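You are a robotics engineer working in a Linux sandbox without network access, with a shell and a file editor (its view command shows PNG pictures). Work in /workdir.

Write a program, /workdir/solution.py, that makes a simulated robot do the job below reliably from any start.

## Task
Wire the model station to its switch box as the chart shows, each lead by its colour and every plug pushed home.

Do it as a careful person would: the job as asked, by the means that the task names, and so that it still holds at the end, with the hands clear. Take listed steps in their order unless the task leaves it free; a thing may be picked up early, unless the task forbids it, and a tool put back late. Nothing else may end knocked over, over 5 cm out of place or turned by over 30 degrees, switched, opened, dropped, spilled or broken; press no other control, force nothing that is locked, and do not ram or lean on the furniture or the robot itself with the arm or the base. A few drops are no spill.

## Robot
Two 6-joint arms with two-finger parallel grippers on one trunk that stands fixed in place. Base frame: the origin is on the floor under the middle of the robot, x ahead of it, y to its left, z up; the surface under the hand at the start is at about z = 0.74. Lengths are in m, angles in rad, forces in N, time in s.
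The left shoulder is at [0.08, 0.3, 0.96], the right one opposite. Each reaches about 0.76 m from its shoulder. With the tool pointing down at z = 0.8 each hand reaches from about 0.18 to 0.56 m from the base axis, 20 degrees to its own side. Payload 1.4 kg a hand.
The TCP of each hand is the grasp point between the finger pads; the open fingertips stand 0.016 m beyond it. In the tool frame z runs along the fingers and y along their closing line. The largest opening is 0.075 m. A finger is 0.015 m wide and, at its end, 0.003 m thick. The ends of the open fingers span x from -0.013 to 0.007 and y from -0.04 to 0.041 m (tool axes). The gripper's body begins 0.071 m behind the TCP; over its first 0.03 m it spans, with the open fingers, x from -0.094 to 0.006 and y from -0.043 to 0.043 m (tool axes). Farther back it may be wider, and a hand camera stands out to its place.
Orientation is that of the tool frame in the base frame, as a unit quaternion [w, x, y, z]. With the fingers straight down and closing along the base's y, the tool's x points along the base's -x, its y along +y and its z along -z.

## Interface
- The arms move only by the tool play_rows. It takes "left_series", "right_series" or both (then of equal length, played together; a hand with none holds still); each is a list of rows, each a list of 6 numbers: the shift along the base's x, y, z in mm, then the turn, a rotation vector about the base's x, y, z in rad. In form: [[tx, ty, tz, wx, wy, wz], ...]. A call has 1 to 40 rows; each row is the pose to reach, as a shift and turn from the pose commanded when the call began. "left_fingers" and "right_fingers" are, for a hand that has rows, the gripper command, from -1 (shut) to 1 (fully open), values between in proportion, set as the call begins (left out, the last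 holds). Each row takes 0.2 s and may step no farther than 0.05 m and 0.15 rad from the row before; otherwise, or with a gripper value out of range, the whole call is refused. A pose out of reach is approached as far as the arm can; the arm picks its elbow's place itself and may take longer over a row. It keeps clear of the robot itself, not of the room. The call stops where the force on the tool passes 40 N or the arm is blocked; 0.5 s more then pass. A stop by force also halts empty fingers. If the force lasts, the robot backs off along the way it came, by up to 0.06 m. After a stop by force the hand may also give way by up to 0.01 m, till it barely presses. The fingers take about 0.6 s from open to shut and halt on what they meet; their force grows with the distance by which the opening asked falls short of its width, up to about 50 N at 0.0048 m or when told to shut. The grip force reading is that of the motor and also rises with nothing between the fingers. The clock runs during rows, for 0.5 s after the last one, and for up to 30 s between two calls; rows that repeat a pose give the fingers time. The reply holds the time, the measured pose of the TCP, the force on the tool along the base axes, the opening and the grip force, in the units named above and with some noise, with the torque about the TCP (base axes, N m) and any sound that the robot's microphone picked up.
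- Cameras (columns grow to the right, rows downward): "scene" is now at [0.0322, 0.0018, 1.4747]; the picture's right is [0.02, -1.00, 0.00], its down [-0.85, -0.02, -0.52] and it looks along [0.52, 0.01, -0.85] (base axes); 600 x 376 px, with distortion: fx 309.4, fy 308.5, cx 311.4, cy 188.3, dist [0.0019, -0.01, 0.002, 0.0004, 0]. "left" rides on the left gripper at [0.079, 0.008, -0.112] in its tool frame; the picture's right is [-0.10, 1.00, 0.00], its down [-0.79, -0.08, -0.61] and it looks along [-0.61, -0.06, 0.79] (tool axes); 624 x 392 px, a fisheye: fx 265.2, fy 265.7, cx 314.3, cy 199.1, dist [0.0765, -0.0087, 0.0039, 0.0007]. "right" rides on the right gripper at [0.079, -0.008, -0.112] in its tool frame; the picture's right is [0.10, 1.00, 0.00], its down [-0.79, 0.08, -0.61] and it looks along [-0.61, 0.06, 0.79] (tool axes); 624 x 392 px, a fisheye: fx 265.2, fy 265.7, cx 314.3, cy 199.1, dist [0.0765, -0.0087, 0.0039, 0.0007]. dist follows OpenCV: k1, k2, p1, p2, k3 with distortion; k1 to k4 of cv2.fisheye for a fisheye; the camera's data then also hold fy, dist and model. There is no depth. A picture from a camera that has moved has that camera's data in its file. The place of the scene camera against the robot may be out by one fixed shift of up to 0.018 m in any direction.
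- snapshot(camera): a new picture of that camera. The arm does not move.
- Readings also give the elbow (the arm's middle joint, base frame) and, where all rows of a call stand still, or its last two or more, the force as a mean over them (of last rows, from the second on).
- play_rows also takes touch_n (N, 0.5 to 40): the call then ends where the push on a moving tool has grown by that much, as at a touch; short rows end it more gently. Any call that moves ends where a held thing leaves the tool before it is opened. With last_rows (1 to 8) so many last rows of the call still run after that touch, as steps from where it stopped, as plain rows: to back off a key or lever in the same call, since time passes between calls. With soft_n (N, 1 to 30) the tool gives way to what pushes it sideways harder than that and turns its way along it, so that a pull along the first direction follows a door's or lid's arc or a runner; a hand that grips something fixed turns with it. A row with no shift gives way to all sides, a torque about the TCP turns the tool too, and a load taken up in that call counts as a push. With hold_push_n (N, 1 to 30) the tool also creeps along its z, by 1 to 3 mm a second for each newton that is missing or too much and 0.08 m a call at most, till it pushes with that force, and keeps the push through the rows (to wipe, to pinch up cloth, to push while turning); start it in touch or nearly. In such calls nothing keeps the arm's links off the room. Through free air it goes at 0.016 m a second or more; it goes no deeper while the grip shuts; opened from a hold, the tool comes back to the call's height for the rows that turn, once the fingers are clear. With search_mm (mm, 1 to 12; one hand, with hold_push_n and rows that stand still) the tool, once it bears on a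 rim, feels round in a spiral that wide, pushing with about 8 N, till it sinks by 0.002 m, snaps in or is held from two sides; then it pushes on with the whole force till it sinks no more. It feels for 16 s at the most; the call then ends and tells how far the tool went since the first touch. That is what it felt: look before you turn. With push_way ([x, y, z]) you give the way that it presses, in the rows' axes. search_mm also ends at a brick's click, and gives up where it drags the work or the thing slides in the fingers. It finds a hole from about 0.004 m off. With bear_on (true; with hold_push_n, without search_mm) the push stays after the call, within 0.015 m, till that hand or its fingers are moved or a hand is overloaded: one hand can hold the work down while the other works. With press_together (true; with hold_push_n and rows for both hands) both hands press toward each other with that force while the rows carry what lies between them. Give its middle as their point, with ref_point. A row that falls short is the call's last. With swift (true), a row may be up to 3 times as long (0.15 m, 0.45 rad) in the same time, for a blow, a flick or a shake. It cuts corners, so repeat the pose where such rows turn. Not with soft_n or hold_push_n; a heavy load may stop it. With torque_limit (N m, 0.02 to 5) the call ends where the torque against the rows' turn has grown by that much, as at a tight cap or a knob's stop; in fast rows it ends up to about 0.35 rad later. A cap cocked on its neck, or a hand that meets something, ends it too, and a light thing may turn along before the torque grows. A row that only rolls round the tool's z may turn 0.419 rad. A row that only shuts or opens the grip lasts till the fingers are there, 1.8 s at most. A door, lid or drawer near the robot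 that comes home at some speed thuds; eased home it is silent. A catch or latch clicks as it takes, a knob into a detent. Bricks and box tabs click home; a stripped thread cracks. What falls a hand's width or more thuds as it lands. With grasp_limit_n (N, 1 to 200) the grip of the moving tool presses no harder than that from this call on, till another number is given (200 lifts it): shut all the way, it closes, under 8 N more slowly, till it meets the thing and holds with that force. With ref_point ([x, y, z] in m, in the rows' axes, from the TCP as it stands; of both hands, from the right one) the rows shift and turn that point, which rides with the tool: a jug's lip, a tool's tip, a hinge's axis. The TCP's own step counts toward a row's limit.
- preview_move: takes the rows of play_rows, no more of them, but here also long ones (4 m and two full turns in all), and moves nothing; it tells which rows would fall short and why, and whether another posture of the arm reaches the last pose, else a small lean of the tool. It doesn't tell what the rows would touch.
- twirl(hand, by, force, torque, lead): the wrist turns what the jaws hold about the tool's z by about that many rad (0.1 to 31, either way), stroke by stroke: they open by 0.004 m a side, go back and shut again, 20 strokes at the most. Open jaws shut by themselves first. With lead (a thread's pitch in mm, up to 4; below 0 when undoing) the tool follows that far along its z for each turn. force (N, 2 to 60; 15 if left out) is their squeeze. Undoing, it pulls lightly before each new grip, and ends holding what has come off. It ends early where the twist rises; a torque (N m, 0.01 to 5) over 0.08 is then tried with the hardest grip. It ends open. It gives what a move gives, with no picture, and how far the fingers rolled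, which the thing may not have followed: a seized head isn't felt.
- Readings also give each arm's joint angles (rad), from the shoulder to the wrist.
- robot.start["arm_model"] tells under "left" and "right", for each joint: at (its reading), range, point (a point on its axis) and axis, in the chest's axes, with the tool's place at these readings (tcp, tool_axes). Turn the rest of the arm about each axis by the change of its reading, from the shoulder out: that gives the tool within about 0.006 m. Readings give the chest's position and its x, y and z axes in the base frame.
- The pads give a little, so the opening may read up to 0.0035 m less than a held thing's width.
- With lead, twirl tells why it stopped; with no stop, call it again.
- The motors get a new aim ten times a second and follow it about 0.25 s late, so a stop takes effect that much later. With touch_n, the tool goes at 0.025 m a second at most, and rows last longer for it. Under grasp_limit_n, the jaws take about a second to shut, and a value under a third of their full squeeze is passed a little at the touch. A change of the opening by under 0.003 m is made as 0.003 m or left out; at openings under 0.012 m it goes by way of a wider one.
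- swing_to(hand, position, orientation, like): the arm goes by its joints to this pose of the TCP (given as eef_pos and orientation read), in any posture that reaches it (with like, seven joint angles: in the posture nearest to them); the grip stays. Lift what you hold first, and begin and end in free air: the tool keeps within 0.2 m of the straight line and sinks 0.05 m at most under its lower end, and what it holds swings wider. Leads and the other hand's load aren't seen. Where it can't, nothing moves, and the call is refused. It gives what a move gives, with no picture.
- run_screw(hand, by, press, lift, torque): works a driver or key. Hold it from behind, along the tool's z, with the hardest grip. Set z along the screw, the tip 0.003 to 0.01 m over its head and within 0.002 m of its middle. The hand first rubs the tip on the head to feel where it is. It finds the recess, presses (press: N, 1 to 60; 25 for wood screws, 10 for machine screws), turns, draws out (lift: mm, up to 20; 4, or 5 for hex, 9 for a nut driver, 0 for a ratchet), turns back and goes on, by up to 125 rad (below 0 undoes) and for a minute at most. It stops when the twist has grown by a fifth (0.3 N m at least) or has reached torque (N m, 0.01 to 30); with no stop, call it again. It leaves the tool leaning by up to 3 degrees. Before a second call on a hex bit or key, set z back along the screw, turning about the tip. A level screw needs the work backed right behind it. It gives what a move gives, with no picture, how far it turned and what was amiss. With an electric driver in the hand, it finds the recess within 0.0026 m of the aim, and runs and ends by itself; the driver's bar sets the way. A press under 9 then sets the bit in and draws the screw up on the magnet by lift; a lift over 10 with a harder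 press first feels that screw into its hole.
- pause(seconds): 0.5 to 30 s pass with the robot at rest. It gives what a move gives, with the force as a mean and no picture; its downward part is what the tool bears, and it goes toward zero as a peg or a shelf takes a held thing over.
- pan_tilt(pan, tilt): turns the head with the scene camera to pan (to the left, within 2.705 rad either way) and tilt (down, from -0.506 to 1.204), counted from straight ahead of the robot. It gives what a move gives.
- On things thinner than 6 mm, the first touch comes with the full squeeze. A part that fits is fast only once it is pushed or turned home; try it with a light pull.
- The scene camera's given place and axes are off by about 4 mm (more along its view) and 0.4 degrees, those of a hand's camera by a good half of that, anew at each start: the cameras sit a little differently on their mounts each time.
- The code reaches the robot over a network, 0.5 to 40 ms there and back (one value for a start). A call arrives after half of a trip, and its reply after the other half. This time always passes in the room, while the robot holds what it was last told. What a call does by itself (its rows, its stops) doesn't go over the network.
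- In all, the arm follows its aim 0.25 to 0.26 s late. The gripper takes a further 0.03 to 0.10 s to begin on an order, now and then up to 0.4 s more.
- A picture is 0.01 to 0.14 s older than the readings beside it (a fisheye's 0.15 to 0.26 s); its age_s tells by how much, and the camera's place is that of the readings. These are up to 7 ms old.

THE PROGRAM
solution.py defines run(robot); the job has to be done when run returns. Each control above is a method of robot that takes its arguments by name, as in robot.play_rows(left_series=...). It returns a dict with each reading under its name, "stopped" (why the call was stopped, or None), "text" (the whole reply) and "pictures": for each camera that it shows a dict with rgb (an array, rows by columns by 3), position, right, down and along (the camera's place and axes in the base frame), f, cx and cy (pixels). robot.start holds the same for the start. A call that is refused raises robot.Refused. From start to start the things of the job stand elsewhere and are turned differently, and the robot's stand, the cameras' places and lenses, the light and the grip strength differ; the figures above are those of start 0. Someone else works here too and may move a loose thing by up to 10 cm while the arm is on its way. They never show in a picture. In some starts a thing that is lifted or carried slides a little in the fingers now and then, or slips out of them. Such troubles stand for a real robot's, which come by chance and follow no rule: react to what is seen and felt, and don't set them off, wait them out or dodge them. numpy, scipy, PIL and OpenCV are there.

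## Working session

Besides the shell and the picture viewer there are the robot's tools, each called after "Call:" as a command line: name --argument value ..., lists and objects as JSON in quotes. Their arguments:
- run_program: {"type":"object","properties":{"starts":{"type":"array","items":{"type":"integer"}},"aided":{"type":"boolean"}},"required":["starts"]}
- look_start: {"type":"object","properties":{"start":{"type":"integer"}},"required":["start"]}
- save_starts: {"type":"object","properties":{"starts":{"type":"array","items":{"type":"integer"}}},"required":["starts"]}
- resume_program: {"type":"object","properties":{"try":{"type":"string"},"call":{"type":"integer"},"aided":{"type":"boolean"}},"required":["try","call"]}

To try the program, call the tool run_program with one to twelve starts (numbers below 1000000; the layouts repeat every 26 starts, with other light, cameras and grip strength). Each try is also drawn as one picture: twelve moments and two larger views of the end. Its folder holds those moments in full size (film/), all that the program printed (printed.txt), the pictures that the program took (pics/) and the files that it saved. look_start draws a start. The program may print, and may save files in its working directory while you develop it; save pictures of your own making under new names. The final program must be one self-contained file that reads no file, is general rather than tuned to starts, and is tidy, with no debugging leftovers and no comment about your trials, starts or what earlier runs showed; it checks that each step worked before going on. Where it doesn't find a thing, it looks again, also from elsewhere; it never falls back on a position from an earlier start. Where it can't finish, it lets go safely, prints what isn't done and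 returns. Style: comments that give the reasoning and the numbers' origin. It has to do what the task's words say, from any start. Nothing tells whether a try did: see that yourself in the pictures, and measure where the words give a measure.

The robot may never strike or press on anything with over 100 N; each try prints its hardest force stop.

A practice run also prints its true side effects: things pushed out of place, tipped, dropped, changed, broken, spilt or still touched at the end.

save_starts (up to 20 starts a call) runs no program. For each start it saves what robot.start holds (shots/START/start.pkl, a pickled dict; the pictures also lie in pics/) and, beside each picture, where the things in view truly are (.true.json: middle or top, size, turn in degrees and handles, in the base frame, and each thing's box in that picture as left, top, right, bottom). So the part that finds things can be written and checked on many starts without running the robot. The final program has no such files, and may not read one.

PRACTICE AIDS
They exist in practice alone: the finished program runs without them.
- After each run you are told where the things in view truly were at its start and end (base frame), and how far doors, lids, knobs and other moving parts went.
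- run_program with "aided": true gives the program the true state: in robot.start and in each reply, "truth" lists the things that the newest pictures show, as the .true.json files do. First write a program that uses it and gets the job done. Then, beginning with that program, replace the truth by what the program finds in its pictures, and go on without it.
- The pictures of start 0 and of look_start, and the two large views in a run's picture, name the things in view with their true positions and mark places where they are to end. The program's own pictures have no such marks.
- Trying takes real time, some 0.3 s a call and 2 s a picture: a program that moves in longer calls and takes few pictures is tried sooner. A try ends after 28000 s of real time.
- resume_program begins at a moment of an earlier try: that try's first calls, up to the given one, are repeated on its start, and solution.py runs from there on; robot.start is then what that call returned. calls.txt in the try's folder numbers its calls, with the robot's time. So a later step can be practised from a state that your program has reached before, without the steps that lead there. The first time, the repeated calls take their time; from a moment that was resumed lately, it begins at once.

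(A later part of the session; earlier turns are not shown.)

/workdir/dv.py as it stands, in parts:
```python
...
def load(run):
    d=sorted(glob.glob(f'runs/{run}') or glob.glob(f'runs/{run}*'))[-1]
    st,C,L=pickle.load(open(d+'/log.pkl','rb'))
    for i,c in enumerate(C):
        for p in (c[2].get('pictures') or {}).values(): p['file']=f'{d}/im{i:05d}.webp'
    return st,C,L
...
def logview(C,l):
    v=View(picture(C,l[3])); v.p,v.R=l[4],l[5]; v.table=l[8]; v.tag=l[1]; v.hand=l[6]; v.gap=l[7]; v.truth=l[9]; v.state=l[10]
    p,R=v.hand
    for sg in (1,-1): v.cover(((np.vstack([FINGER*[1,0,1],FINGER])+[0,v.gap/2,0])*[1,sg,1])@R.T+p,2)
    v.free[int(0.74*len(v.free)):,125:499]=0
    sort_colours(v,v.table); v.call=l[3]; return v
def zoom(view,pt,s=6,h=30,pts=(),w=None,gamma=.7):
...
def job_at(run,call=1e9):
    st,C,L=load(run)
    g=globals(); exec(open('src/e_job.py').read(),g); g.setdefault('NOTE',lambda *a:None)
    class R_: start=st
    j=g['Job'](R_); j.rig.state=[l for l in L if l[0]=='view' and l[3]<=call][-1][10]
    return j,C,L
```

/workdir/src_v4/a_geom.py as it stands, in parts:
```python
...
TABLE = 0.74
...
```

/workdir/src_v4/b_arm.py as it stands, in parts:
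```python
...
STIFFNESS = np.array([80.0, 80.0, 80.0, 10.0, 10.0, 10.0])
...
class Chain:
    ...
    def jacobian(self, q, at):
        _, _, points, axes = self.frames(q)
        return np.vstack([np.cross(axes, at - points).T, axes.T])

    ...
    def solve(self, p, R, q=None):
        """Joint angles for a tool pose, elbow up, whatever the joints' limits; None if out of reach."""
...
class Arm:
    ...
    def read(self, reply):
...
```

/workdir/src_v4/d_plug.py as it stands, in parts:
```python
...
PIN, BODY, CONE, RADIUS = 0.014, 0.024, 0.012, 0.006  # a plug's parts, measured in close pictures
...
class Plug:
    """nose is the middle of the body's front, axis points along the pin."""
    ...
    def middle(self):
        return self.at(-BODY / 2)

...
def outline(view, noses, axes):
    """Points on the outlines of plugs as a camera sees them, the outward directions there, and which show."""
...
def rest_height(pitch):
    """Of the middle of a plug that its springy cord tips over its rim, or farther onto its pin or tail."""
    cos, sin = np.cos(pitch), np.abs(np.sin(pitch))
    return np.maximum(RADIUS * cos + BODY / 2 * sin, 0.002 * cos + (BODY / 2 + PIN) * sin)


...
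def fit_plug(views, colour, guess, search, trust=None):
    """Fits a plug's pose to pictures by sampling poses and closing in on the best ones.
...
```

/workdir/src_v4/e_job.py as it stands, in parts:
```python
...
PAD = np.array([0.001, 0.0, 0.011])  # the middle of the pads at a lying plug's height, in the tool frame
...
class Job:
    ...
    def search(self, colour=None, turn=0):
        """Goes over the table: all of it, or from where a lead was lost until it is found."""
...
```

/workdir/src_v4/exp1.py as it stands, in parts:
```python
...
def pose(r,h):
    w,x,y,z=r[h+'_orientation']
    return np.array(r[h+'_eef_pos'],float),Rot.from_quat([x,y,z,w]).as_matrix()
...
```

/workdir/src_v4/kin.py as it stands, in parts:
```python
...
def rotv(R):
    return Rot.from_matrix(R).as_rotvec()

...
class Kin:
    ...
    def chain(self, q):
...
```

```bash
cd /workdir && cat src/c_rig.py
```

```text
# ---------------------------------------------------------------- station and switch box

CELL = 0.0006  # m a pixel in straightened faces: about what a hand's camera resolves when close


class Unit:
    """The station or the box. pose is x, y and yaw of the foot of its front's middle; local x leads into it."""

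    def __init__(self, pitch, socket_z, width, height, depth):
        self.pitch, self.socket_z = pitch, socket_z
        self.width, self.height, self.depth = width, height, depth
        self.pose = np.zeros(3)

    def world(self, local, pose=None):
        x, y, yaw = self.pose if pose is None else pose
        return np.asarray(local, float) @ rotm(yaw * UP).T + [x, y, TABLE]

    def local(self, points):
        return (np.asarray(points, float) - [*self.pose[:2], TABLE]) @ rotm(self.pose[2] * UP)

    def socket(self, k):
        """Socket k, counted from the left and from 0."""
        return self.world([0, (3 - k) * self.pitch, self.socket_z])

    def distance(self, points):
        """Of points from the unit's block."""
        half = np.array([self.depth, self.width, self.height]) / 2
        return np.linalg.norm(np.maximum(np.abs(self.local(points) - half * [1, 0, 1]) - half, 0), axis=-1)


class Face:
    """A unit's front or top as a straightened picture, with marks that can be found again."""

    RIM = 50   # cells around the face
    HALF = 15  # a mark is a patch of 19 mm, enough for a socket's ring

    def __init__(self, owner, top=False):
        self.owner = owner
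        rim = self.RIM * CELL
        self.across = np.array([0, -CELL, 0])
        if top:
            self.normal, self.down, tall = UP, np.array([-CELL, 0, 0]), owner.depth
            self.origin = np.array([owner.depth + rim, owner.width / 2 + rim, owner.height])
        else:
            self.normal, self.down, tall = np.array([-1.0, 0, 0]), -CELL * UP, owner.height
            self.origin = np.array([0, owner.width / 2 + rim, owner.height + rim])
        self.points = lattice(self.origin, self.across, self.down,
                              int(owner.width / CELL) + 2 * self.RIM, int(tall / CELL) + 2 * self.RIM)
        self.texture, self.marks = None, []
        self.total, self.weights = 0.0, 1e-9

    def cell(self, local):
        return tuple(int(round((local - self.origin) @ way / CELL ** 2)) for way in (self.across, self.down))

    def sketch(self, labels):
        """Draws a front from its measures: 14.6 mm gold rings, on the station in 59 by 40 mm white labels."""
        owner = self.owner
        y, z = self.points[..., 1], self.points[..., 2]
        dy, dz = (y / owner.pitch + 0.5) % 1 * owner.pitch - owner.pitch / 2, z - owner.socket_z
        beyond = np.abs(y) > 3.5 * owner.pitch
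        layers = [(np.minimum(owner.width / 2 - np.abs(y), z), (0.15, 0.15) if labels else (0.85, 0.85))]
        if labels:
            layers += [(np.minimum(0.0295 - np.abs(dy), 0.0198 - np.abs(dz - 0.0047)) - beyond, (1, 1)),
                       (np.minimum(0.026 - np.abs(dy), 0.005 - np.abs(dz - 0.0175)) - beyond, (0.65, 0.65))]
        layers += [(0.0073 - np.hypot(dy, dz) - beyond, (0.8, 0.25)),
                   (0.0022 - np.hypot(dy, dz) - beyond, (0.15, 0.15))]
        image = np.full(y.shape + (2,), (0.9, 0.75))  # the table's tone
        for depth, tone in layers:
            image += np.clip(depth / CELL + 0.5, 0, 1)[..., None] * (tone - image)
        self.texture = cv2.GaussianBlur(image.astype(np.float32), (0, 0), 1.5)
        self.marks = [self.cell([0, k * owner.pitch, owner.socket_z]) for k in range(-3, 4)]
        if labels:
            self.marks += [self.cell([0, (k + 0.5) * owner.pitch, owner.socket_z - 0.013]) for k in range(-4, 4)]

    def gather(self, view):
        """Adds a tracked picture to the face's mean picture; near and square views count most."""
        points = self.owner.world(self.points)
        rays = self.owner.local(view.p) - self.points
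        weight = view.sees(points) * (np.maximum(rays @ self.normal, 0) / (rays ** 2).sum(-1) ** 1.25) ** 3
        weight = cv2.GaussianBlur(cv2.erode(weight, np.ones((15, 15))), (0, 0), 3)[..., None]
        self.total, self.weights = self.total + weight * view.sample(view.tone, points), self.weights + weight

    def learn(self, marks):
        """Adds marks in the lettering, so that the face can be tracked when plugs hide its rings."""
        self.texture = (self.total / self.weights).astype(np.float32)
        self.marks = self.marks + [self.cell(mark) for mark in marks]

    def matches(self, view, reach):
        """Looks for each mark within reach (m) of where it should be: (unit, place on it, pixel)."""
        if not self.marks:
            return []
        h, r = self.HALF, int(reach / CELL)
        cols, rows = np.array(self.marks).T
        places = self.points[rows, cols]
        facing = unit(self.owner.local(view.p) - places) @ self.normal > 0.22
        found = []
        for i, j, place, ok in zip(cols, rows, places, facing & view.sees(self.owner.world(places))):
            if not ok:
                continue
            corner = place - (h + r) * (self.across + self.down)
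            side = 2 * (h + r) + 1
            patch = view.sample(view.tone, self.owner.world(lattice(corner, self.across, self.down, side, side)))
            fit = cv2.matchTemplate(patch, self.texture[j - h:j + h + 1, i - h:i + h + 1], cv2.TM_CCOEFF_NORMED)
            _, score, _, (a, b) = cv2.minMaxLoc(fit)
            if score > 0.78 and 0 < a < 2 * r and 0 < b < 2 * r:
                seen = (place + (a - r + vertex(fit[b, a - 1:a + 2])) * self.across
                        + (b - r + vertex(fit[b - 1:b + 2, a])) * self.down)
                found.append((self.owner, place, view.project(self.owner.world(seen))))
        return found

    def slide(self, view, pose, sideways, upward):
        """Slides the whole face in its plane over a picture: the best likeness and its shift."""
        k = 4
        cut = np.s_[self.RIM:-self.RIM + 12:k, self.RIM - 12:-self.RIM + 12:k]
        model = np.ascontiguousarray(cv2.GaussianBlur(self.texture, (0, 0), 2.5)[cut])
        nx, ny = int(sideways / CELL / k), int(upward / CELL / k)
        corner = self.points[cut][0, 0] - k * (nx * self.across + ny * self.down)
        points = lattice(corner, k * self.across, k * self.down, model.shape[1] + 2 * nx, model.shape[0] + 2 * ny)
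        fit = cv2.matchTemplate(view.sample(view.tone, self.owner.world(points, pose)), model, cv2.TM_CCOEFF_NORMED)
        _, score, _, (a, b) = cv2.minMaxLoc(fit)
        return score, k * ((a - nx) * self.across + (b - ny) * self.down)


class Rig:
    """Station and box, which are screwed down and so also serve to calibrate the arms.

    One Kalman filter holds their poses and both arms' errors; every picture that shows them improves it.
    """

    GAP = 0.105  # from the box's front to the station's, as built; refined by the filter
    # What the model of an arm leaves unexplained in one picture (m, rad).
    UNEXPLAINED = np.array([0.0007] * 3 + [0.0025] * 3)

    def __init__(self, arms):
        self.arms = arms
        self.station = Unit(pitch=0.062, socket_z=0.0575, width=0.454, height=0.085, depth=0.13)
        self.box = Unit(pitch=0.042, socket_z=0.018, width=0.316, height=0.0334, depth=0.0445)
        self.front, self.box_front, self.box_top = Face(self.station), Face(self.box), Face(self.box, top=True)
        self.front.sketch(labels=True)
        self.box_front.sketch(labels=False)
        # The scene camera places both to 15 mm and 1 degree, and much better against each other.
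        both, each = np.diag([0.015, 0.015, 0.02]) ** 2, np.diag([0.002, 0.002, 0.005]) ** 2
        self.information = np.diag(np.r_[np.ones(6), Arm.SPREAD, Arm.SPREAD] ** -2.0)
        self.information[:6, :6] = np.linalg.inv(np.block([[both + each, both], [both, both + each]]))

    @property
    def state(self):
        return np.r_[self.station.pose, self.box.pose, self.arms[0].errors, self.arms[1].errors]

    @state.setter
    def state(self, x):
        self.station.pose, self.box.pose, self.arms[0].errors, self.arms[1].errors = np.split(x.copy(), [3, 6, 24])

    def distance(self, points):
        """Of points from the station, the models on its top, the chart behind it, the box, and the lugs of both."""
        local = self.station.local(points)
        blocks = [((0.0, 0.13), 0.227, 0.085), ((0.012, 0.13), 0.22, 0.17), ((0.13, 0.25), 0.24, 0.4),
                  ((-self.GAP, -0.06), 0.158, 0.034), ((-0.093, -0.072), 0.18, 0.005), ((0.054, 0.105), 0.25, 0.005)]
        return np.min([np.linalg.norm(np.maximum(np.maximum([x0, -half, -1] - local, local - [x1, half, top]), 0), axis=-1)
                       for (x0, x1), half, top in blocks], 0)

    def hides(self, view, points):
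        """Whether the rig covers points near the table or stands between them and a camera."""
        rays = view.p - points
        rays = rays / rays[..., 2:]
        return np.any([self.distance(points + rays * height) < 0.002 for height in (0, 0.026, 0.075, 0.15)], 0)

    def locate(self, view):
        """The station's pose in a scene picture, coarse to fine, and how well it fits."""
        best, pose = -1.0, np.array([0.52, 0.0, 0.0])
        for depth, turn, count, sideways in ((0.20, 0.4, (41, 11), 0.3), (0.008, 0.05, (9, 11), 0.015)):
            start = pose
            for dx in np.linspace(-depth, depth, count[0]):
                for yaw in np.linspace(-turn, turn, count[1]):
                    trial = start + [dx, 0, yaw]
                    score, shift = self.front.slide(view, trial, sideways, 0)
                    if score > best:
                        best, pose = score, np.r_[self.station.world(shift, trial)[:2], trial[2]]
        return pose, best

    def set(self, pose):
        self.station.pose = pose.copy()
        self.box.pose = np.r_[self.station.world([-self.GAP, 0, 0])[:2], pose[2]]

    def lock(self, arm, view):
        """First contact of an uncalibrated camera, which may be 6 degrees and 2 cm off, with the rig."""
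        middle = self.station.socket(3)
        ray = unit(middle - view.p)

        def aim(sideways, upward):
            score, shift = self.front.slide(view, self.station.pose, sideways, upward)
            seen = unit(self.station.world(self.station.local(middle) + shift) - view.p)
            view.R = rotm(np.cross(seen, ray)) @ view.R
            return score, view.p, view.R

        _, p, R = aim(0, 0.06)
        guesses = []
        for nearer in np.linspace(-0.024, 0.024, 7):
            for roll in rad(np.linspace(-6, 6, 9)):
                view.p, view.R = p + nearer * ray, rotm(ray * roll) @ R
                aim(0.05, 0.012)
                guesses.append(aim(0.01, 0.005))
        for _, view.p, view.R in sorted(guesses, key=lambda guess: -guess[0])[:8]:
            # The labels repeat, but 17 of the 22 sketched marks fit only if both rows are matched the right way.
            if self.track(arm, view, (0.012, 0.006, 0.003), least=17):
                return True
        return False

    def track(self, arm, view, reaches=(0.007, 0.003), least=7, learn=True):
        """Corrects the camera's pose and the filter by the marks in a picture. False if too few fit.

        An arm that presses on something bends, so the filter must not learn from such a picture.
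        """
        before, rest = self.state, arm.rest
        for reach in reaches:
            found = [m for face in (self.front, self.box_front, self.box_top) for m in face.matches(view, reach)]
            if len(found) < 7:
                break
            information, misses = self.adjust(arm, view, found, before)
        else:
            view.fit = (int((misses < 1.2).sum()), len(found), float(np.median(misses)))  # DEV
            if (misses < 1.2).sum() >= max(least, 0.6 * len(found)):
                if learn:
                    self.information = information
                else:
                    self.state = before
                    arm.pin(view)
                return True
        self.state, arm.rest = before, rest
        arm.place(view)
        return False

    def adjust(self, arm, view, found, before):
        """Gauss-Newton on the filter's state and this picture's own six unknowns, deaf to wrong matches."""
        n = len(before)
        prior = np.zeros((n + 6, n + 6))
        prior[:n, :n], prior[n:, n:] = self.information, np.diag(self.UNEXPLAINED ** -2)
        pixels = np.array([m[2] for m in found])
        first = 6 + 18 * self.arms.index(arm)
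        change = np.zeros(n + 6)
        for scale in (30, 8, 3, 1.5, 0.8, 0.6, 0.6, None):
            self.state = before + change[:n]
            arm.rest = (np.zeros(3), np.eye(3))
            arm.place(view)
            view.p, view.R = view.p + change[n:n + 3], rotm(change[n + 3:]) @ view.R
            arm.pin(view)
            points = np.array([owner.world(place) for owner, place, _ in found])
            at = view.project(points)
            misses = np.linalg.norm(pixels - at, axis=1)
            if scale is None:
                break
            slope = np.stack([(view.project(points + 1e-5 * e) - at) / 1e-5 for e in np.eye(3)], -1)
            H = np.zeros((len(found), 2, n + 6))
            H[..., n:] = np.concatenate([-slope, np.cross(slope, (points - view.p)[:, None])], -1)
            H[..., first:first + 18] = H[..., n:] @ arm.sensitivity(view)
            for row, point, gradient, (owner, _, _) in zip(H, points, slope, found):
                k = 0 if owner is self.station else 3
                row[:, k:k + 2] = gradient[:, :2]
                row[:, k + 2] = gradient @ np.cross(UP, point - owner.world([0, 0, 0]))
            # Marks match to about 0.4 pixels.
            weights = np.repeat(1 / (1 + (misses / scale) ** 2), 2) / 0.4 ** 2
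            H = H.reshape(-1, n + 6)
            total = prior + H.T * weights @ H
            change += np.linalg.solve(total, H.T * weights @ (pixels - at).ravel() - prior @ change)
        return total[:n, :n] - total[:n, n:] @ np.linalg.solve(total[n:, n:], total[n:, :n]), misses

    def gather(self, view):
        self.front.gather(view)
        self.box_top.gather(view)

    def learn(self):
        station, box = self.station, self.box
        self.front.learn([[0, k * station.pitch + dy, station.socket_z + 0.0145]
                                 for k in range(-3, 4) for dy in (-0.016, 0.016)])
        self.box_top.learn([[0.0145, k * box.pitch, box.height] for k in range(-3, 4)]
                           + [[0.036, dy, box.height] for dy in (-0.03, -0.01, 0.01, 0.03)])
```

```bash
cd /workdir && cat > t70.py <<'E'
# all pushes: force steps with tip place
import re,glob,sys,numpy as np
for d in sorted(glob.glob(f'runs/{sys.argv[1]}*')):
    print(d)
    cur=[]
    for l in open(d+'/dev.txt'):
        w=l.split()
        if len(w)<2: continue
        if w[1]=='grip': name=w[2][1:4]+w[3][0]+' '+w[5][0]+' '+re.search(r'\[(.*?)\]',l)[1].split()[0]
        if w[1]=='poke':
            g=re.findall(r'\[(.*?)\]',l); cur=[w[0],'c('+' '.join('%.1f'%float(x) for x in g[3].split())+')']
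        if w[1]=='push':
            g=re.findall(r'\[(.*?)\]',l); cur.append(w[2]+('S' if 'snap' in l else '')+'('+' '.join('%.0f'%float(x) for x in g[0].split())+')'); st=w[3]
        if w[1]=='eased':
            g=re.findall(r'\[(.*?)\]',l)
            print(' ',name,st,' '.join(cur),'e('+' '.join('%.1f'%float(x) for x in g[0].split())+')'); cur=['   re',w[0]]
E
python t70.py 019_start2 | cut -c1-190; python t70.py 019_start47 | cut -c1-190
```

```text
runs/019_start26
  pur0 r 35.0 20 133 c(8.3 0.8 0.7) 11(10 1 0) 14S(14 1 1) e(13.7 0.8 0.8)
  pur1 r 35.0 19 182 c(8.2 -0.5 0.2) 11(9 -0 0) 14(9 -0 0) 17S(14 0 0) e(13.8 -0.7 0.1)
  bla0 r 35.0 21 233 c(9.0 -0.1 -0.5) 11(10 0 -0) 14S(14 0 -1) e(14.3 0.5 -0.4)
  ora0 r 35.0 22 286 c(9.5 1.0 -0.2) 11S(14 1 -0) e(14.0 1.4 0.2)
  ora1 r 35.0 18 336 c(9.7 0.9 -0.5) 11S(14 1 -1) e(14.2 1.1 -0.3)
  red0 l 35.0 20 402 c(6.9 -0.5 -0.6) 11(8 -1 -1) 14(9 -1 -1) 17(10 -1 -1) 20S(13 -1 -0) e(13.3 -1.4 0.3)
  red1 l 35.0 18 475 c(8.8 1.8 0.2) 11(13 2 -0) 14S(15 2 -1) e(14.5 0.8 0.2)
  yel0 l 35.0 21 526 c(9.1 -0.4 -0.4) 11S(14 -0 -0) e(14.1 -0.5 -0.0)
  yel1 l 35.0 18 574 c(8.3 0.0 -0.0) 11(10 -0 0) 14(10 -0 -0) 18S(14 -1 -0) e(13.6 -1.8 0.2)
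  blu0 l 35.0 22 631 c(7.2 -2.0 0.7) 11(8 -2 -0) 14(9 -2 0) 17S(12 -3 0) e(12.2 -3.1 1.0)
  blu1 l 35.0 20 687 c(8.3 -0.0 -0.3) 11(10 -0 -0) 14(12 -0 -1) 17S(14 -1 -1) e(13.1 -1.3 0.2)
  gre0 l 35.0 22 744 c(8.8 -1.1 -0.3) 11(10 -1 -1) 14S(14 -2 -1) e(13.5 -1.8 0.2)
  gre1 l 35.0 22 797 c(10.3 0.4 -0.3) 11S(15 0 -0) e(14.0 -0.2 0.2)
  bla1 r 35.0 21 850 c(9.7 0.8 -0.0) 11S(13 1 -0) e(13.5 0.9 0.4)
runs/019_start28
  pur0 r 35.0 23 179 c(8.4 0.1 0.6) 11S(12 -0 1) e(13.3 1.1 1.0)
  pur1 r 35.0 21 245 c(9.6 -1.0 0.4) 11(10 -1 0) 14(10 -1 0) 17(12 -2 0) 21S(14 -2 -0) e(14.3 -0.4 -0.0)
  bla0 r 35.0 23 302 c(8.1 -0.7 0.4) 11(9 -1 0) 14(10 -1 0) 17S(14 -2 0) e(14.0 0.2 0.7)
  ora0 r 35.0 23 355 c(8.8 -1.7 -0.1) 11(10 -2 -0) 14(11 -2 -0) 17S(14 -2 -0) e(15.1 -0.8 0.6)
  ora1 r 35.0 19 426 c(5.2 1.1 0.6) 11(7 1 0) 14(8 1 0) 17(8 1 0) 19(8 1 -0) e(7.3 2.4 -0.3)
  ora1 r 35.0 19    re 431 11(8 -1 -0) 14(8 -1 -0) 17(8 -2 0) 19S(13 -2 2) e(12.8 -1.0 2.0)
  red0 l 31.0 17 545 c(7.4 1.3 -1.3) 11(9 2 -1) 14(10 2 -1) 17(10 2 -1) e(9.2 -0.3 -1.3)
  red0 l 31.0 18    re 549 11(10 2 -0) 14(10 2 0) 18(10 2 0) e(9.4 -0.2 -0.1)
  red0 l 31.0 19    re 560 11(12 -2 -2) 14(11 -2 -2) 17(12 -2 -2) 19S(14 -2 -2) e(15.2 -0.6 -0.3)
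  red1 l 35.0 17 632 c(9.3 2.5 0.6) 11S(14 3 1) e(13.6 0.7 0.2)
  yel0 l 15.0 16 685 c(11.0 2.8 0.5) 11S(14 3 0) e(13.9 0.4 -0.3)
  yel1 l 35.0 17 734 c(9.3 -0.1 0.3) 11S(14 0 0) e(14.2 -1.6 0.2)
  blu0 l 35.0 21 800 c(9.5 1.2 1.9) 11S(13 1 2) e(14.0 -0.8 1.1)
  blu1 l 35.0 18 849 c(5.1 1.8 2.3) 11(6 2 2) 14(6 2 2) 18(6 2 2) e(4.8 -0.1 2.5)
  blu1 l 35.0 18    re 853 11(9 1 0) 14(11 1 -0) 18S(14 1 0) e(14.2 -0.2 -0.1)
  gre0 l 7.0 17 939 c(8.6 1.0 2.3) 11(10 1 2) 14S(14 1 2) e(12.9 -1.5 2.1)
  gre1 l 35.0 20 992 c(9.4 1.6 0.7) 11S(14 2 1) e(13.5 -0.3 0.3)
runs/019_start29
  pur0 r 31.0 18 163 c(10.0 0.5 -0.3) 11S(14 1 -0) e(13.9 0.7 -0.1)
  pur1 r 35.0 18 277 c(5.2 -1.6 2.2) 11(5 -2 2) 14(5 -1 2) 18(5 -1 2) e(4.9 0.0 2.3)
  pur1 r 35.0 18    re 281 11(10 -1 0) 14(11 -1 0) 18S(14 -1 0) e(14.2 -0.6 0.4)
  bla0 r 31.0 19 366 c(8.3 0.6 -0.3) 11(10 1 -1) 14S(14 1 -1) e(13.6 1.2 0.0)
  ora0 r 7.0 18 422 c(8.2 0.6 -0.5) 11(9 1 -0) 14(10 1 -0) 18S(14 1 -1) e(13.3 1.6 -0.3)
  ora1 r 35.0 17 500 c(7.8 0.1 -0.1) 11(9 0 -0) 14(10 0 -0) 17S(14 0 -0) e(13.6 1.2 -0.1)
  red0 l 15.0 20 623 c(7.9 2.6 0.0) 11(10 3 -0) 14S(13 4 0) e(13.5 0.6 -0.2)
  red1 l 35.0 20 674 c(9.7 2.6 0.0) 11(10 4 0) 14(11 4 0) 17S(15 4 0) e(15.0 1.1 -0.1)
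  yel0 l 15.0 22 728 c(8.4 2.8 -0.8) 11(10 4 -1) 14(10 4 -1) 17(11 5 -1) 20S(14 5 -0) e(13.8 0.8 -0.8)
  yel1 l 35.0 19 780 c(8.9 1.3 0.4) 11(11 2 0) 14S(15 2 0) e(14.5 0.3 -0.4)
  blu0 l 15.0 23 837 c(8.0 2.1 -0.2) 11(10 3 -0) 14(10 4 -0) 17(11 4 -0) 20S(14 4 -0) e(13.8 0.5 -0.4)
  blu1 l 35.0 22 889 c(7.0 2.6 1.5) 11(7 3 2) 14(7 4 2) 17(7 4 2) 20(7 5 1) 22(7 5 2) e(7.0 1.1 1.8)
  blu1 l 35.0 23    re 895 11(10 3 0) 14(11 4 1) 17(11 4 0) 20(11 5 0) 23(11 5 0) e(11.0 1.4 0.6)
  blu1 l 35.0 23    re 906 11(8 4 0) 14(9 4 0) 17(9 5 0) 20(9 6 0) 23(9 6 0) e(8.9 2.4 0.5)
  blu1 l 35.0 23    re 930 11(10 3 0) 14(10 4 0) 17(10 4 0) 20(11 4 1) 23(10 5 0) e(10.5 1.0 0.2)
  gre0 l 15.0 22 995 c(9.0 1.6 1.4) 11(11 2 1) 14S(14 3 2) e(13.4 -0.2 1.5)
  gre1 l 35.0 23 1049 c(10.7 3.0 -0.3) 11S(15 3 -0) e(14.7 0.7 0.8)
  bla1 r 35.0 20 1101 c(6.4 -0.9 1.6) 11(6 -1 2) 14(6 -1 1) 17(6 -0 1) 20(6 0 1) e(5.2 0.4 1.8)
  bla1 r 35.0 20    re 1106 11(9 -0 -0) 14(10 0 -0) 17(10 -0 -0) 20(11 0 -0) e(11.4 -0.1 0.3)
  bla1 r 35.0 23    re 1117 11S(14 3 -0) e(13.8 1.2 0.1)
  bla1 r 35.0 23    re 1142 11(10 3 -0) 14S(13 4 -0) e(13.0 0.9 -0.4)
runs/019_start47
  pur0 r 35.0 21 156 c(11.0 1.8 -0.4) 11S(13 2 -1) e(13.2 1.8 0.1)
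  pur1 r 35.0 20 205 c(5.9 0.3 0.5) 11(7 1 -0) 14(6 1 -0) 17(7 1 -0) 20(7 1 -1) e(6.0 0.9 0.4)
  pur1 r 35.0 19    re 210 11(10 -0 -0) 14(11 0 -1) 17(11 0 -1) 19S(14 0 0) e(13.8 0.7 1.1)
  bla0 r 35.0 22 278 c(12.6 1.0 -0.8) 11S(14 1 -2) e(13.7 1.4 0.1)
  ora0 r 35.0 22 329 c(8.8 0.2 -0.5) 11(10 1 -1) 14S(14 1 -1) e(14.1 0.4 0.1)
  ora1 r 35.0 19 567 c(11.9 1.0 -0.5) 11S(14 1 -1) e(13.7 1.3 -0.2)
  red0 l 7.0 16 690 c(8.2 0.8 1.6) 11(9 1 2) 14(10 2 1) 16(10 1 1) e(9.8 0.1 0.7)
  red0 l 7.0 17    re 694 11(10 2 0) 14(10 2 0) 17(11 2 1) e(10.4 1.7 -0.2)
  red0 l 7.0 18    re 703 11(11 1 0) 14(11 1 0) 18(11 2 0) e(10.8 -0.4 0.0)
  red0 l 7.0 18    re 728 11(11 2 0) 14(11 2 0) 18(11 2 0) e(11.1 0.9 -0.2)
  red1 l 35.0 17 784 c(8.4 2.3 1.0) 11(10 2 1) 14S(13 2 1) e(14.1 1.8 0.7)
  yel0 l 35.0 18 840 c(8.2 1.2 0.8) 11(9 1 1) 14S(14 1 1) e(14.0 0.1 0.3)
  yel1 l 35.0 17 889 c(8.7 0.2 0.5) 11S(13 0 1) e(13.6 -0.1 0.1)
  blu0 l 35.0 20 944 c(8.4 1.7 0.8) 11(10 2 1) 14(10 2 1) 17S(14 2 1) e(14.3 0.8 0.8)
  blu1 l 35.0 18 1000 c(9.8 2.5 1.0) 11(11 2 0) 14S(14 2 1) e(14.4 1.6 0.4)
  gre0 l 35.0 19 1080 c(9.5 0.8 0.7) 11S(14 1 1) e(14.4 0.5 0.3)
  gre1 l 35.0 20 1132 c(9.9 1.1 1.2) 11(10 1 1) 14(10 1 1) 17(10 2 1) 20S(14 1 1) e(13.8 -0.5 0.8)
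  bla1 r 0.0 19    re 1138 11(12 -0 0) 14S(14 -1 -0) e(13.4 1.3 0.1)
```

```bash
cd /workdir && cat > t71.py <<'E'
# at the 11 N step: hand's turn against the unloaded pose, wrench, vs. snap force
from dv import *
import re
rows=[]
for d in sorted(glob.glob('runs/019*')):
    j,C,L=job_at(d[5:]); M={l[4]+1:l for l in L if l[0]=='move'}
    first=None
    for l in open(d+'/dev.txt'):
        w=l.split()
        if len(w)<2: continue
        if w[1]=='grip': name=w[2][1:4]+w[3][0]; tilt=float(re.search(r'\[(.*?)\]',l)[1].split()[0])
        if w[1]=='push':
            if first is None: first=int(w[0]); tip=np.array(re.findall(r'\[(.*?)\]',l)[0].split(),float)
            f=int(w[2])+(0 if 'snap' in l else 10); last=int(w[0])
        if w[1]=='eased':
            m=M[first]; a=j.arms[m[1]=='right']
            def st(m):
                p,R=a.pose(m[3]); at=p+R@PAD+[0.024,0,0]
                W=np.linalg.solve(a.chain.jacobian(m[3],at).T,STIFFNESS*(m[2]-m[3]))
                return p,R,W
            p,R,W=st(m); p1,R1,W1=st(M[int(w[0])]); p2,R2,W2=st(M[last])
            rows.append((d[-2:],name,m[1][0],tilt,f,tip,np.degrees(rotv(R@R1.T)),W,np.degrees(np.arctan2(-R[0,1],R[1,1])-j.rig.box.pose[2]),W2))
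            first=None
pickle.dump(rows,open('t71.pkl','wb'))
for s in 'lr':
  for lo,hi in ((0,11),(12,14),(15,18),(19,23),(24,40)):
    r=[x for x in rows if x[2]==s and lo<=x[4]<=hi]
    if r:
        A=np.array([np.r_[x[5][1:],x[6],x[7],x[8]] for x in r]); print(s,lo,hi,len(r),A.mean(0).round(2),A.std(0).round(2))
E
python t71.py
```

```text
Traceback (most recent call last):
  File "/workdir/t71.py", line 21, in <module>
    p,R,W=st(m); p1,R1,W1=st(M[int(w[0])]); p2,R2,W2=st(M[last])
          ~~^^^
  File "/workdir/t71.py", line 18, in st
    p,R=a.pose(m[3]); at=p+R@PAD+[0.024,0,0]
                             ^^^
NameError: name 'PAD' is not defined
```

```bash
cd /workdir && sed -i 's/^import re$/import re; PAD=np.array([.001,0,.011])/' t71.py && python t71.py
```

```text
l 0 11 19 [ 0.65  0.1  -0.16 -1.11  0.53 12.85 -0.39  0.32  0.13  0.55 -0.06  0.46] [1.68 0.7  0.5  0.28 0.53 5.02 5.79 1.09 1.36 1.41 0.64 0.64]
l 12 14 21 [ 0.75 -0.11  0.03 -0.79  0.32 14.74 -1.18 -0.31  0.26  0.89  0.17  0.23] [1.63 0.81 0.5  0.3  0.52 3.64 3.01 0.48 0.74 0.93 0.36 0.73]
l 15 18 16 [ 0.27 -0.09  0.05 -0.75  0.45 18.12 -4.57  0.24  1.07  1.82  0.53  0.44] [1.38 0.48 0.47 0.26 0.46 5.   4.9  1.13 1.11 1.36 0.72 0.57]
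l 19 23 4 [ 1.78 -0.2   0.52 -0.53  0.04 17.35 -3.23  0.13  0.75  1.63  0.59 -0.34] [1.74 0.9  0.7  0.05 0.57 6.55 4.55 0.89 1.04 1.72 0.72 0.79]
l 24 40 14 [ 2.09  0.51  0.23 -0.73  0.47 14.24 -0.89 -0.05  0.21  0.79  0.17  0.09] [0.9  0.84 0.32 0.34 0.44 2.99 2.14 1.31 0.48 0.87 0.31 0.36]
r 0 11 18 [-0.29 -0.03  0.03 -1.17 -0.54 14.8   2.14  0.52 -0.5   1.04 -0.26 -0.46] [1.5  0.66 0.47 0.32 0.44 3.13 2.35 0.81 0.52 0.72 0.28 0.63]
r 12 14 17 [-0.08 -0.14  0.13 -0.89 -0.47 15.72  3.64 -0.   -0.76  1.15 -0.31 -0.4 ] [1.37 0.63 0.47 0.35 0.51 4.51 7.26 0.89 1.39 1.02 0.63 0.67]
r 15 18 14 [-0.34 -0.14  0.07 -0.96 -0.46 15.44  1.61  0.   -0.41  1.11 -0.08 -0.51] [1.05 0.36 0.5  0.31 0.36 1.8  1.28 0.68 0.28 0.43 0.26 0.62]
r 19 23 4 [-1.15 -0.55 -0.06 -0.63 -0.81 17.77  6.73  0.2  -1.44  1.69 -0.64 -0.88] [0.52 0.73 0.57 0.53 0.22 0.89 4.45 1.66 0.89 0.34 0.29 0.23]
r 24 40 7 [-0.07  0.49  0.2  -0.76 -0.72 13.32 -0.15 -0.09  0.02  0.44  0.15 -0.89] [0.81 0.88 0.15 0.26 0.09 4.84 2.9  0.81 0.65 1.17 0.34 0.26]
```

```bash
cd /workdir && cat t64.py t65.py && python t65.py 019 && grep -H " plug \[" runs/019*/dev.txt | awk -F'[][]' '{split($4,a," "); if (a[2]>12 || a[2]<-12) print $0}' | cut -c1-230
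```

```text
import dv
from dv import *
j,C,L=job_at(sys.argv[1]); from dv import *
pl=(sys.argv[2],int(sys.argv[3]))
print(j.rig.box.pose,[np.degrees(a.errors[:6]).round(1) for a in j.arms])
for a in j.arms:
    for t in TILTS:
        S=Socket(a,Grip(a,rad(t),direct=True).held(),j.home(*pl),1); o=[]
        for lean in (0,20,-20):
            S.strength=0; S.fits(rad(lean)); q=a.angles(*S.pose(-STANDOFF))
            o.append(None if q is None else (S.strength,round(float(a.chain.room(q)),2),round(float(a.spare(q,.011)),3)))
        print(a.side,t,S.usable,o)
# aimed beds of hoists vs where the twin was next gripped
import re,glob,sys,numpy as np
for d in sorted(glob.glob(f'runs/{sys.argv[1]}*')):
    L=open(d+'/dev.txt').read().split('\n'); hoist=False
    for i,l in enumerate(L):
        if re.match(r'\d+ grip',l): hoist='hoist' in l; g=l; 
        m=re.match(r'(\d+) bed \((\w+) 1\) \(\[(\S+) (\S+) \S+\] (\S+)\) (\S+)',l)
        if m and hoist:
            hoist=False
            n=next(((k,x) for k,x in enumerate(L[i:],i) if re.match(rf'\d+ grip \(\w+ \d\) {m[2]}',x)),None)
            if not n: continue
            k=re.search(r'(True|False) \[(\S+) (\S+) \S+\] (\S+) \((\d+)',n[1])
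            pl=next((x for x in L[n[0]:n[0]+4] if re.match(r'\d+ plug',x)),''); pit=re.search(r'\] \[\S+ (\S+)\]',pl)
            a=np.array([float(m[3]),float(m[4])]); b=np.array([float(k[2]),float(k[3])]); y=np.radians(float(m[5])); e=(b-a)*1000
            print(d[-2:],m[1],m[2][:3],'tilt',re.search(r'\[(\S+)',g)[1][:2],a.round(2),m[5][:4],'cost',m[6][:3],'err',e.round(),'al/side',round(e@[np.cos(y),np.sin(y)]),round(e@[-np.sin(y),np.cos(y)]),'dyaw',round(float(k[4])-float(m[5])),'crowd',k[5],k[1][0],'pitch',pit and pit[1])
26 357 red tilt 35 [0.45 0.35] 66.2 cost 0.4 err [-6. -0.] al/side -3 5 dyaw -13 crowd 0 T pitch 2.8
26 596 blu tilt 35 [0.47 0.23] 62.8 cost 2.5 err [ -6. -21.] al/side -21 -4 dyaw -15 crowd 0 T pitch -17.6
28 144 pur tilt 35 [ 0.56 -0.2 ] -38 cost 0.3 err [-26.  25.] al/side -36 4 dyaw 8 crowd 0 T pitch 0.3
28 765 blu tilt 35 [0.43 0.34] 67.6 cost 0.9 err [-28. -18.] al/side -27 19 dyaw -18 crowd 0 T pitch -7.2
29 387 ora tilt 7. [ 0.3  -0.33] -88. cost 0.2 err [ 7. 13.] al/side -13 7 dyaw 22 crowd 0 T pitch 5.1
29 578 red tilt 15 [0.28 0.24] 91.6 cost 0.5 err [ -4. -11.] al/side -11 4 dyaw -35 crowd 0 T pitch 2.8
29 801 blu tilt 15 [0.32 0.14] 79.2 cost 1.0 err [14. 29.] al/side 31 -9 dyaw -34 crowd 5 T pitch -8.4
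30 341 red tilt 35 [0.4  0.36] 75.8 cost 0.7 err [  2. -10.] al/side -9 -4 dyaw -16 crowd 0 T pitch -0.3
30 553 blu tilt 35 [0.42 0.24] 71.7 cost 0.7 err [-19. -11.] al/side -17 15 dyaw -14 crowd 0 T pitch -4.9
34 225 ora tilt 0. [ 0.24 -0.33] -89. cost 0.2 err [-5.  8.] al/side -8 -5 dyaw 25 crowd 0 T pitch 3.8
34 360 red tilt 0. [0.43 0.28] 44.8 cost 1.4 err [-16. -27.] al/side -31 -8 dyaw -8 crowd 0 T pitch -0.5
34 505 yel tilt 0. [0.27 0.27] 81.1 cost 0.1 err [ -0. -10.] al/side -10 -1 dyaw -27 crowd 0 T pitch 3.7
34 611 blu tilt 0. [0.27 0.17] 80.4 cost 3.2 err [ 4. -8.] al/side -7 -5 dyaw -30 crowd 12 F pitch -40.2
40 206 bla tilt 15 [ 0.35 -0.37] -67. cost 0.0 err [13. -8.] al/side 12 9 dyaw 25 crowd 0 T pitch 4.6
40 261 ora tilt 15 [ 0.27 -0.37] -92. cost 0.2 err [-10.  13.] al/side -12 -10 dyaw 25 crowd 0 T pitch 4.5
40 398 red tilt 25 [0.45 0.15] 37.5 cost 0.8 err [16. -1.] al/side 12 -11 dyaw -14 crowd 0 T pitch 2.3
40 604 blu tilt 15 [0.29 0.13] 87.6 cost 2.5 err [  9. -14.] al/side -14 -10 dyaw -24 crowd 0 T pitch 4.3
42 112 pur tilt 0. [ 0.43 -0.22] -38. cost 0.0 err [-9. 26.] al/side -23 16 dyaw 21 crowd 0 T pitch 4.0
42 276 ora tilt 0. [ 0.37 -0.2 ] -58. cost 0.3 err [-8. 10.] al/side -13 -2 dyaw 19 crowd 0 T pitch 3.8
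44 94 pur tilt 15 [ 0.46 -0.44] -41. cost 0.0 err [-17.  32.] al/side -34 13 dyaw 21 crowd 0 T pitch 2.1
44 589 blu tilt 25 [0.37 0.09] 70.7 cost 1.2 err [ -1. -18.] al/side -18 -5 dyaw -74 crowd 1 T pitch 4.2
47 645 red tilt 7. [0.52 0.36] 40.8 cost 0.3 err [6. 9.] al/side 11 3 dyaw -11 crowd 0 T pitch 4.5
47 805 yel tilt 35 [0.48 0.43] 68.6 cost 0.1 err [-16.  -5.] al/side -11 13 dyaw -14 crowd 0 T pitch 4.3
47 909 blu tilt 35 [0.5  0.35] 65.0 cost 0.4 err [-23. -22.] al/side -29 11 dyaw -18 crowd 0 T pitch -12.4
runs/019_start26/dev.txt:644 plug [0.4622 0.2149 0.7498] [38.9 -17.6] 0.04427 0.9875 (([0.4090 0.0000 0.7580] 90) ([0.4520 0.2200 0.7490] 71))
runs/019_start28/dev.txt:1009 plug [0.5120 -0.1329 0.7510] [-61.2 -27.0] -2.58 0.6729 
runs/019_start28/dev.txt:1027 plug [0.5125 -0.1337 0.7415] [-64.7 -21.2] -9.796 0.5067 
runs/019_start28/dev.txt:1075 plug [0.5053 -0.1292 0.7613] [-59.1 13.6] 12.67 0.8238 
runs/019_start28/dev.txt:1109 plug [0.5042 -0.1247 0.7473] [-52.6 -12.2] -1.102 0.778 
runs/019_start29/dev.txt:297 plug [0.3724 -0.3165 0.7506] [62.4 -16.7] 1.22 0.7288 
runs/019_start29/dev.txt:435 plug [0.3461 -0.2706 0.7529] [-78.9 -14.2] 4.101 0.6862 
runs/019_start34/dev.txt:659 plug [0.2778 0.1689 0.7562] [43.3 -40.2] -2.114 0.8197 (([0.3090 -0.0500 0.7580] 90) ([0.2830 0.1630 0.7460] 90))
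runs/019_start34/dev.txt:673 plug [0.2769 0.1660 0.7409] [48.4 -18.3] -9.15 0.4868 (([0.3090 -0.0500 0.7580] 90) ([0.2830 0.1630 0.7460] 90))
runs/019_start34/dev.txt:687 plug [0.2784 0.1693 0.7540] [44.1 -42.2] -4.941 0.9073 (([0.3090 -0.0500 0.7580] 90) ([0.2830 0.1630 0.7460] 90))
runs/019_start47/dev.txt:341 plug [0.4359 -0.1047 0.7496] [4.9 -17.6] -0.1848 0.8972 (([0.4590 0.0580 0.7580] 90) ([0.4300 -0.1170 0.7460] 90))
runs/019_start47/dev.txt:498 plug [0.5361 -0.0860 0.7495] [-20.0 -15.4] 0.5459 0.9009 
runs/019_start47/dev.txt:957 plug [0.4791 0.3337 0.7475] [41.2 -12.4] -0.8881 0.9442 (([0.4590 0.1000 0.7580] 90) ([0.4850 0.3200 0.7490] 76))
```

```bash
cd /workdir && cat > t72.py <<'E'
# re-run the close fit at given "plug" notes: RUN:call ...
from dv import *
import re
tiles=[]
for a in sys.argv[1:]:
    run,call=a.split(':'); call=int(call)
    st,C,L=load(run); T=open(glob.glob(f'runs/{run}*')[0]+'/dev.txt').read().split('\n')
    i=next(k for k,l in enumerate(T) if l.startswith(f'{call} plug'))
    h=next(l for l in T[i::-1] if ' hover ' in l); g=next(l for l in T[i::-1] if ' grip ' in l); colour=g.split()[4]
    m,ax=[np.array(x.split(),float) for x in re.findall(r'\[(.*?)\]',h)[:2]]
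    V=[logview(C,l) for l in L if l[0]=='view' and l[3] in (int(h.split()[0])-1,call-1)]
    guess=Plug(m+ax*BODY/2,ax)
    p=fit_plug(V,colour,guess,(0.004,0.001,0.004,0.04,0.15),(0.03,0.02,0.004,0.3,0.25))
    print(a,colour,p.middle,np.degrees([p.yaw,p.pitch]).round(1),round((p.middle[2]-TABLE-rest_height(p.pitch))*1000,1),round(p.score,2),[l[11] for l in L if l[0]=='view' and l[3]==call-1],'|',T[i][:150])
    for v in V: tiles.append(zoom(v,p.middle,5,36,outline(v,p.nose[None],p.axis[None])[0][0]))
while len(tiles)%4: tiles.append(tiles[0]*0)
cv2.imwrite('v/a.png',np.vstack([np.hstack(tiles[i:i+4]) for i in range(0,len(tiles),4)]))
E
python t72.py 019_start34:659 019_start34:687 019_start47:341 019_start28:1009 019_start28:1075 019_start29:297
```

```text
019_start34:659 blue [0.2776 0.1687 0.7569] [ 43.2 -40.4] -1.4 0.8 [True] | 659 plug [0.2778 0.1689 0.7562] [43.3 -40.2] -2.114 0.8197 (([0.3090 -0.0500 0.7580] 90) ([0.2830 0.1630 0.7460] 90))
019_start34:687 blue [0.278  0.169  0.7554] [ 44.  -42.1] -3.5 0.89 [True] | 687 plug [0.2784 0.1693 0.7540] [44.1 -42.2] -4.941 0.9073 (([0.3090 -0.0500 0.7580] 90) ([0.2830 0.1630 0.7460] 90))
019_start47:341 orange [ 0.4361 -0.1046  0.7494] [  4.9 -17.6] -0.4 0.9 [True] | 341 plug [0.4359 -0.1047 0.7496] [4.9 -17.6] -0.1848 0.8972 (([0.4590 0.0580 0.7580] 90) ([0.4300 -0.1170 0.7460] 90))
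019_start28:1009 black [ 0.5119 -0.1328  0.7512] [-61.1 -27.1] -2.4 0.67 [False] | 1009 plug [0.5120 -0.1329 0.7510] [-61.2 -27.0] -2.58 0.6729 
019_start28:1075 black [ 0.5053 -0.1274  0.7561] [-58.7  12.3] 7.6 0.8 [False] | 1075 plug [0.5053 -0.1292 0.7613] [-59.1 13.6] 12.67 0.8238 
019_start29:297 black [ 0.3724 -0.3163  0.7496] [ 62.3 -13. ] 1.1 0.73 [False] | 297 plug [0.3724 -0.3165 0.7506] [62.4 -16.7] 1.22 0.7288 
```

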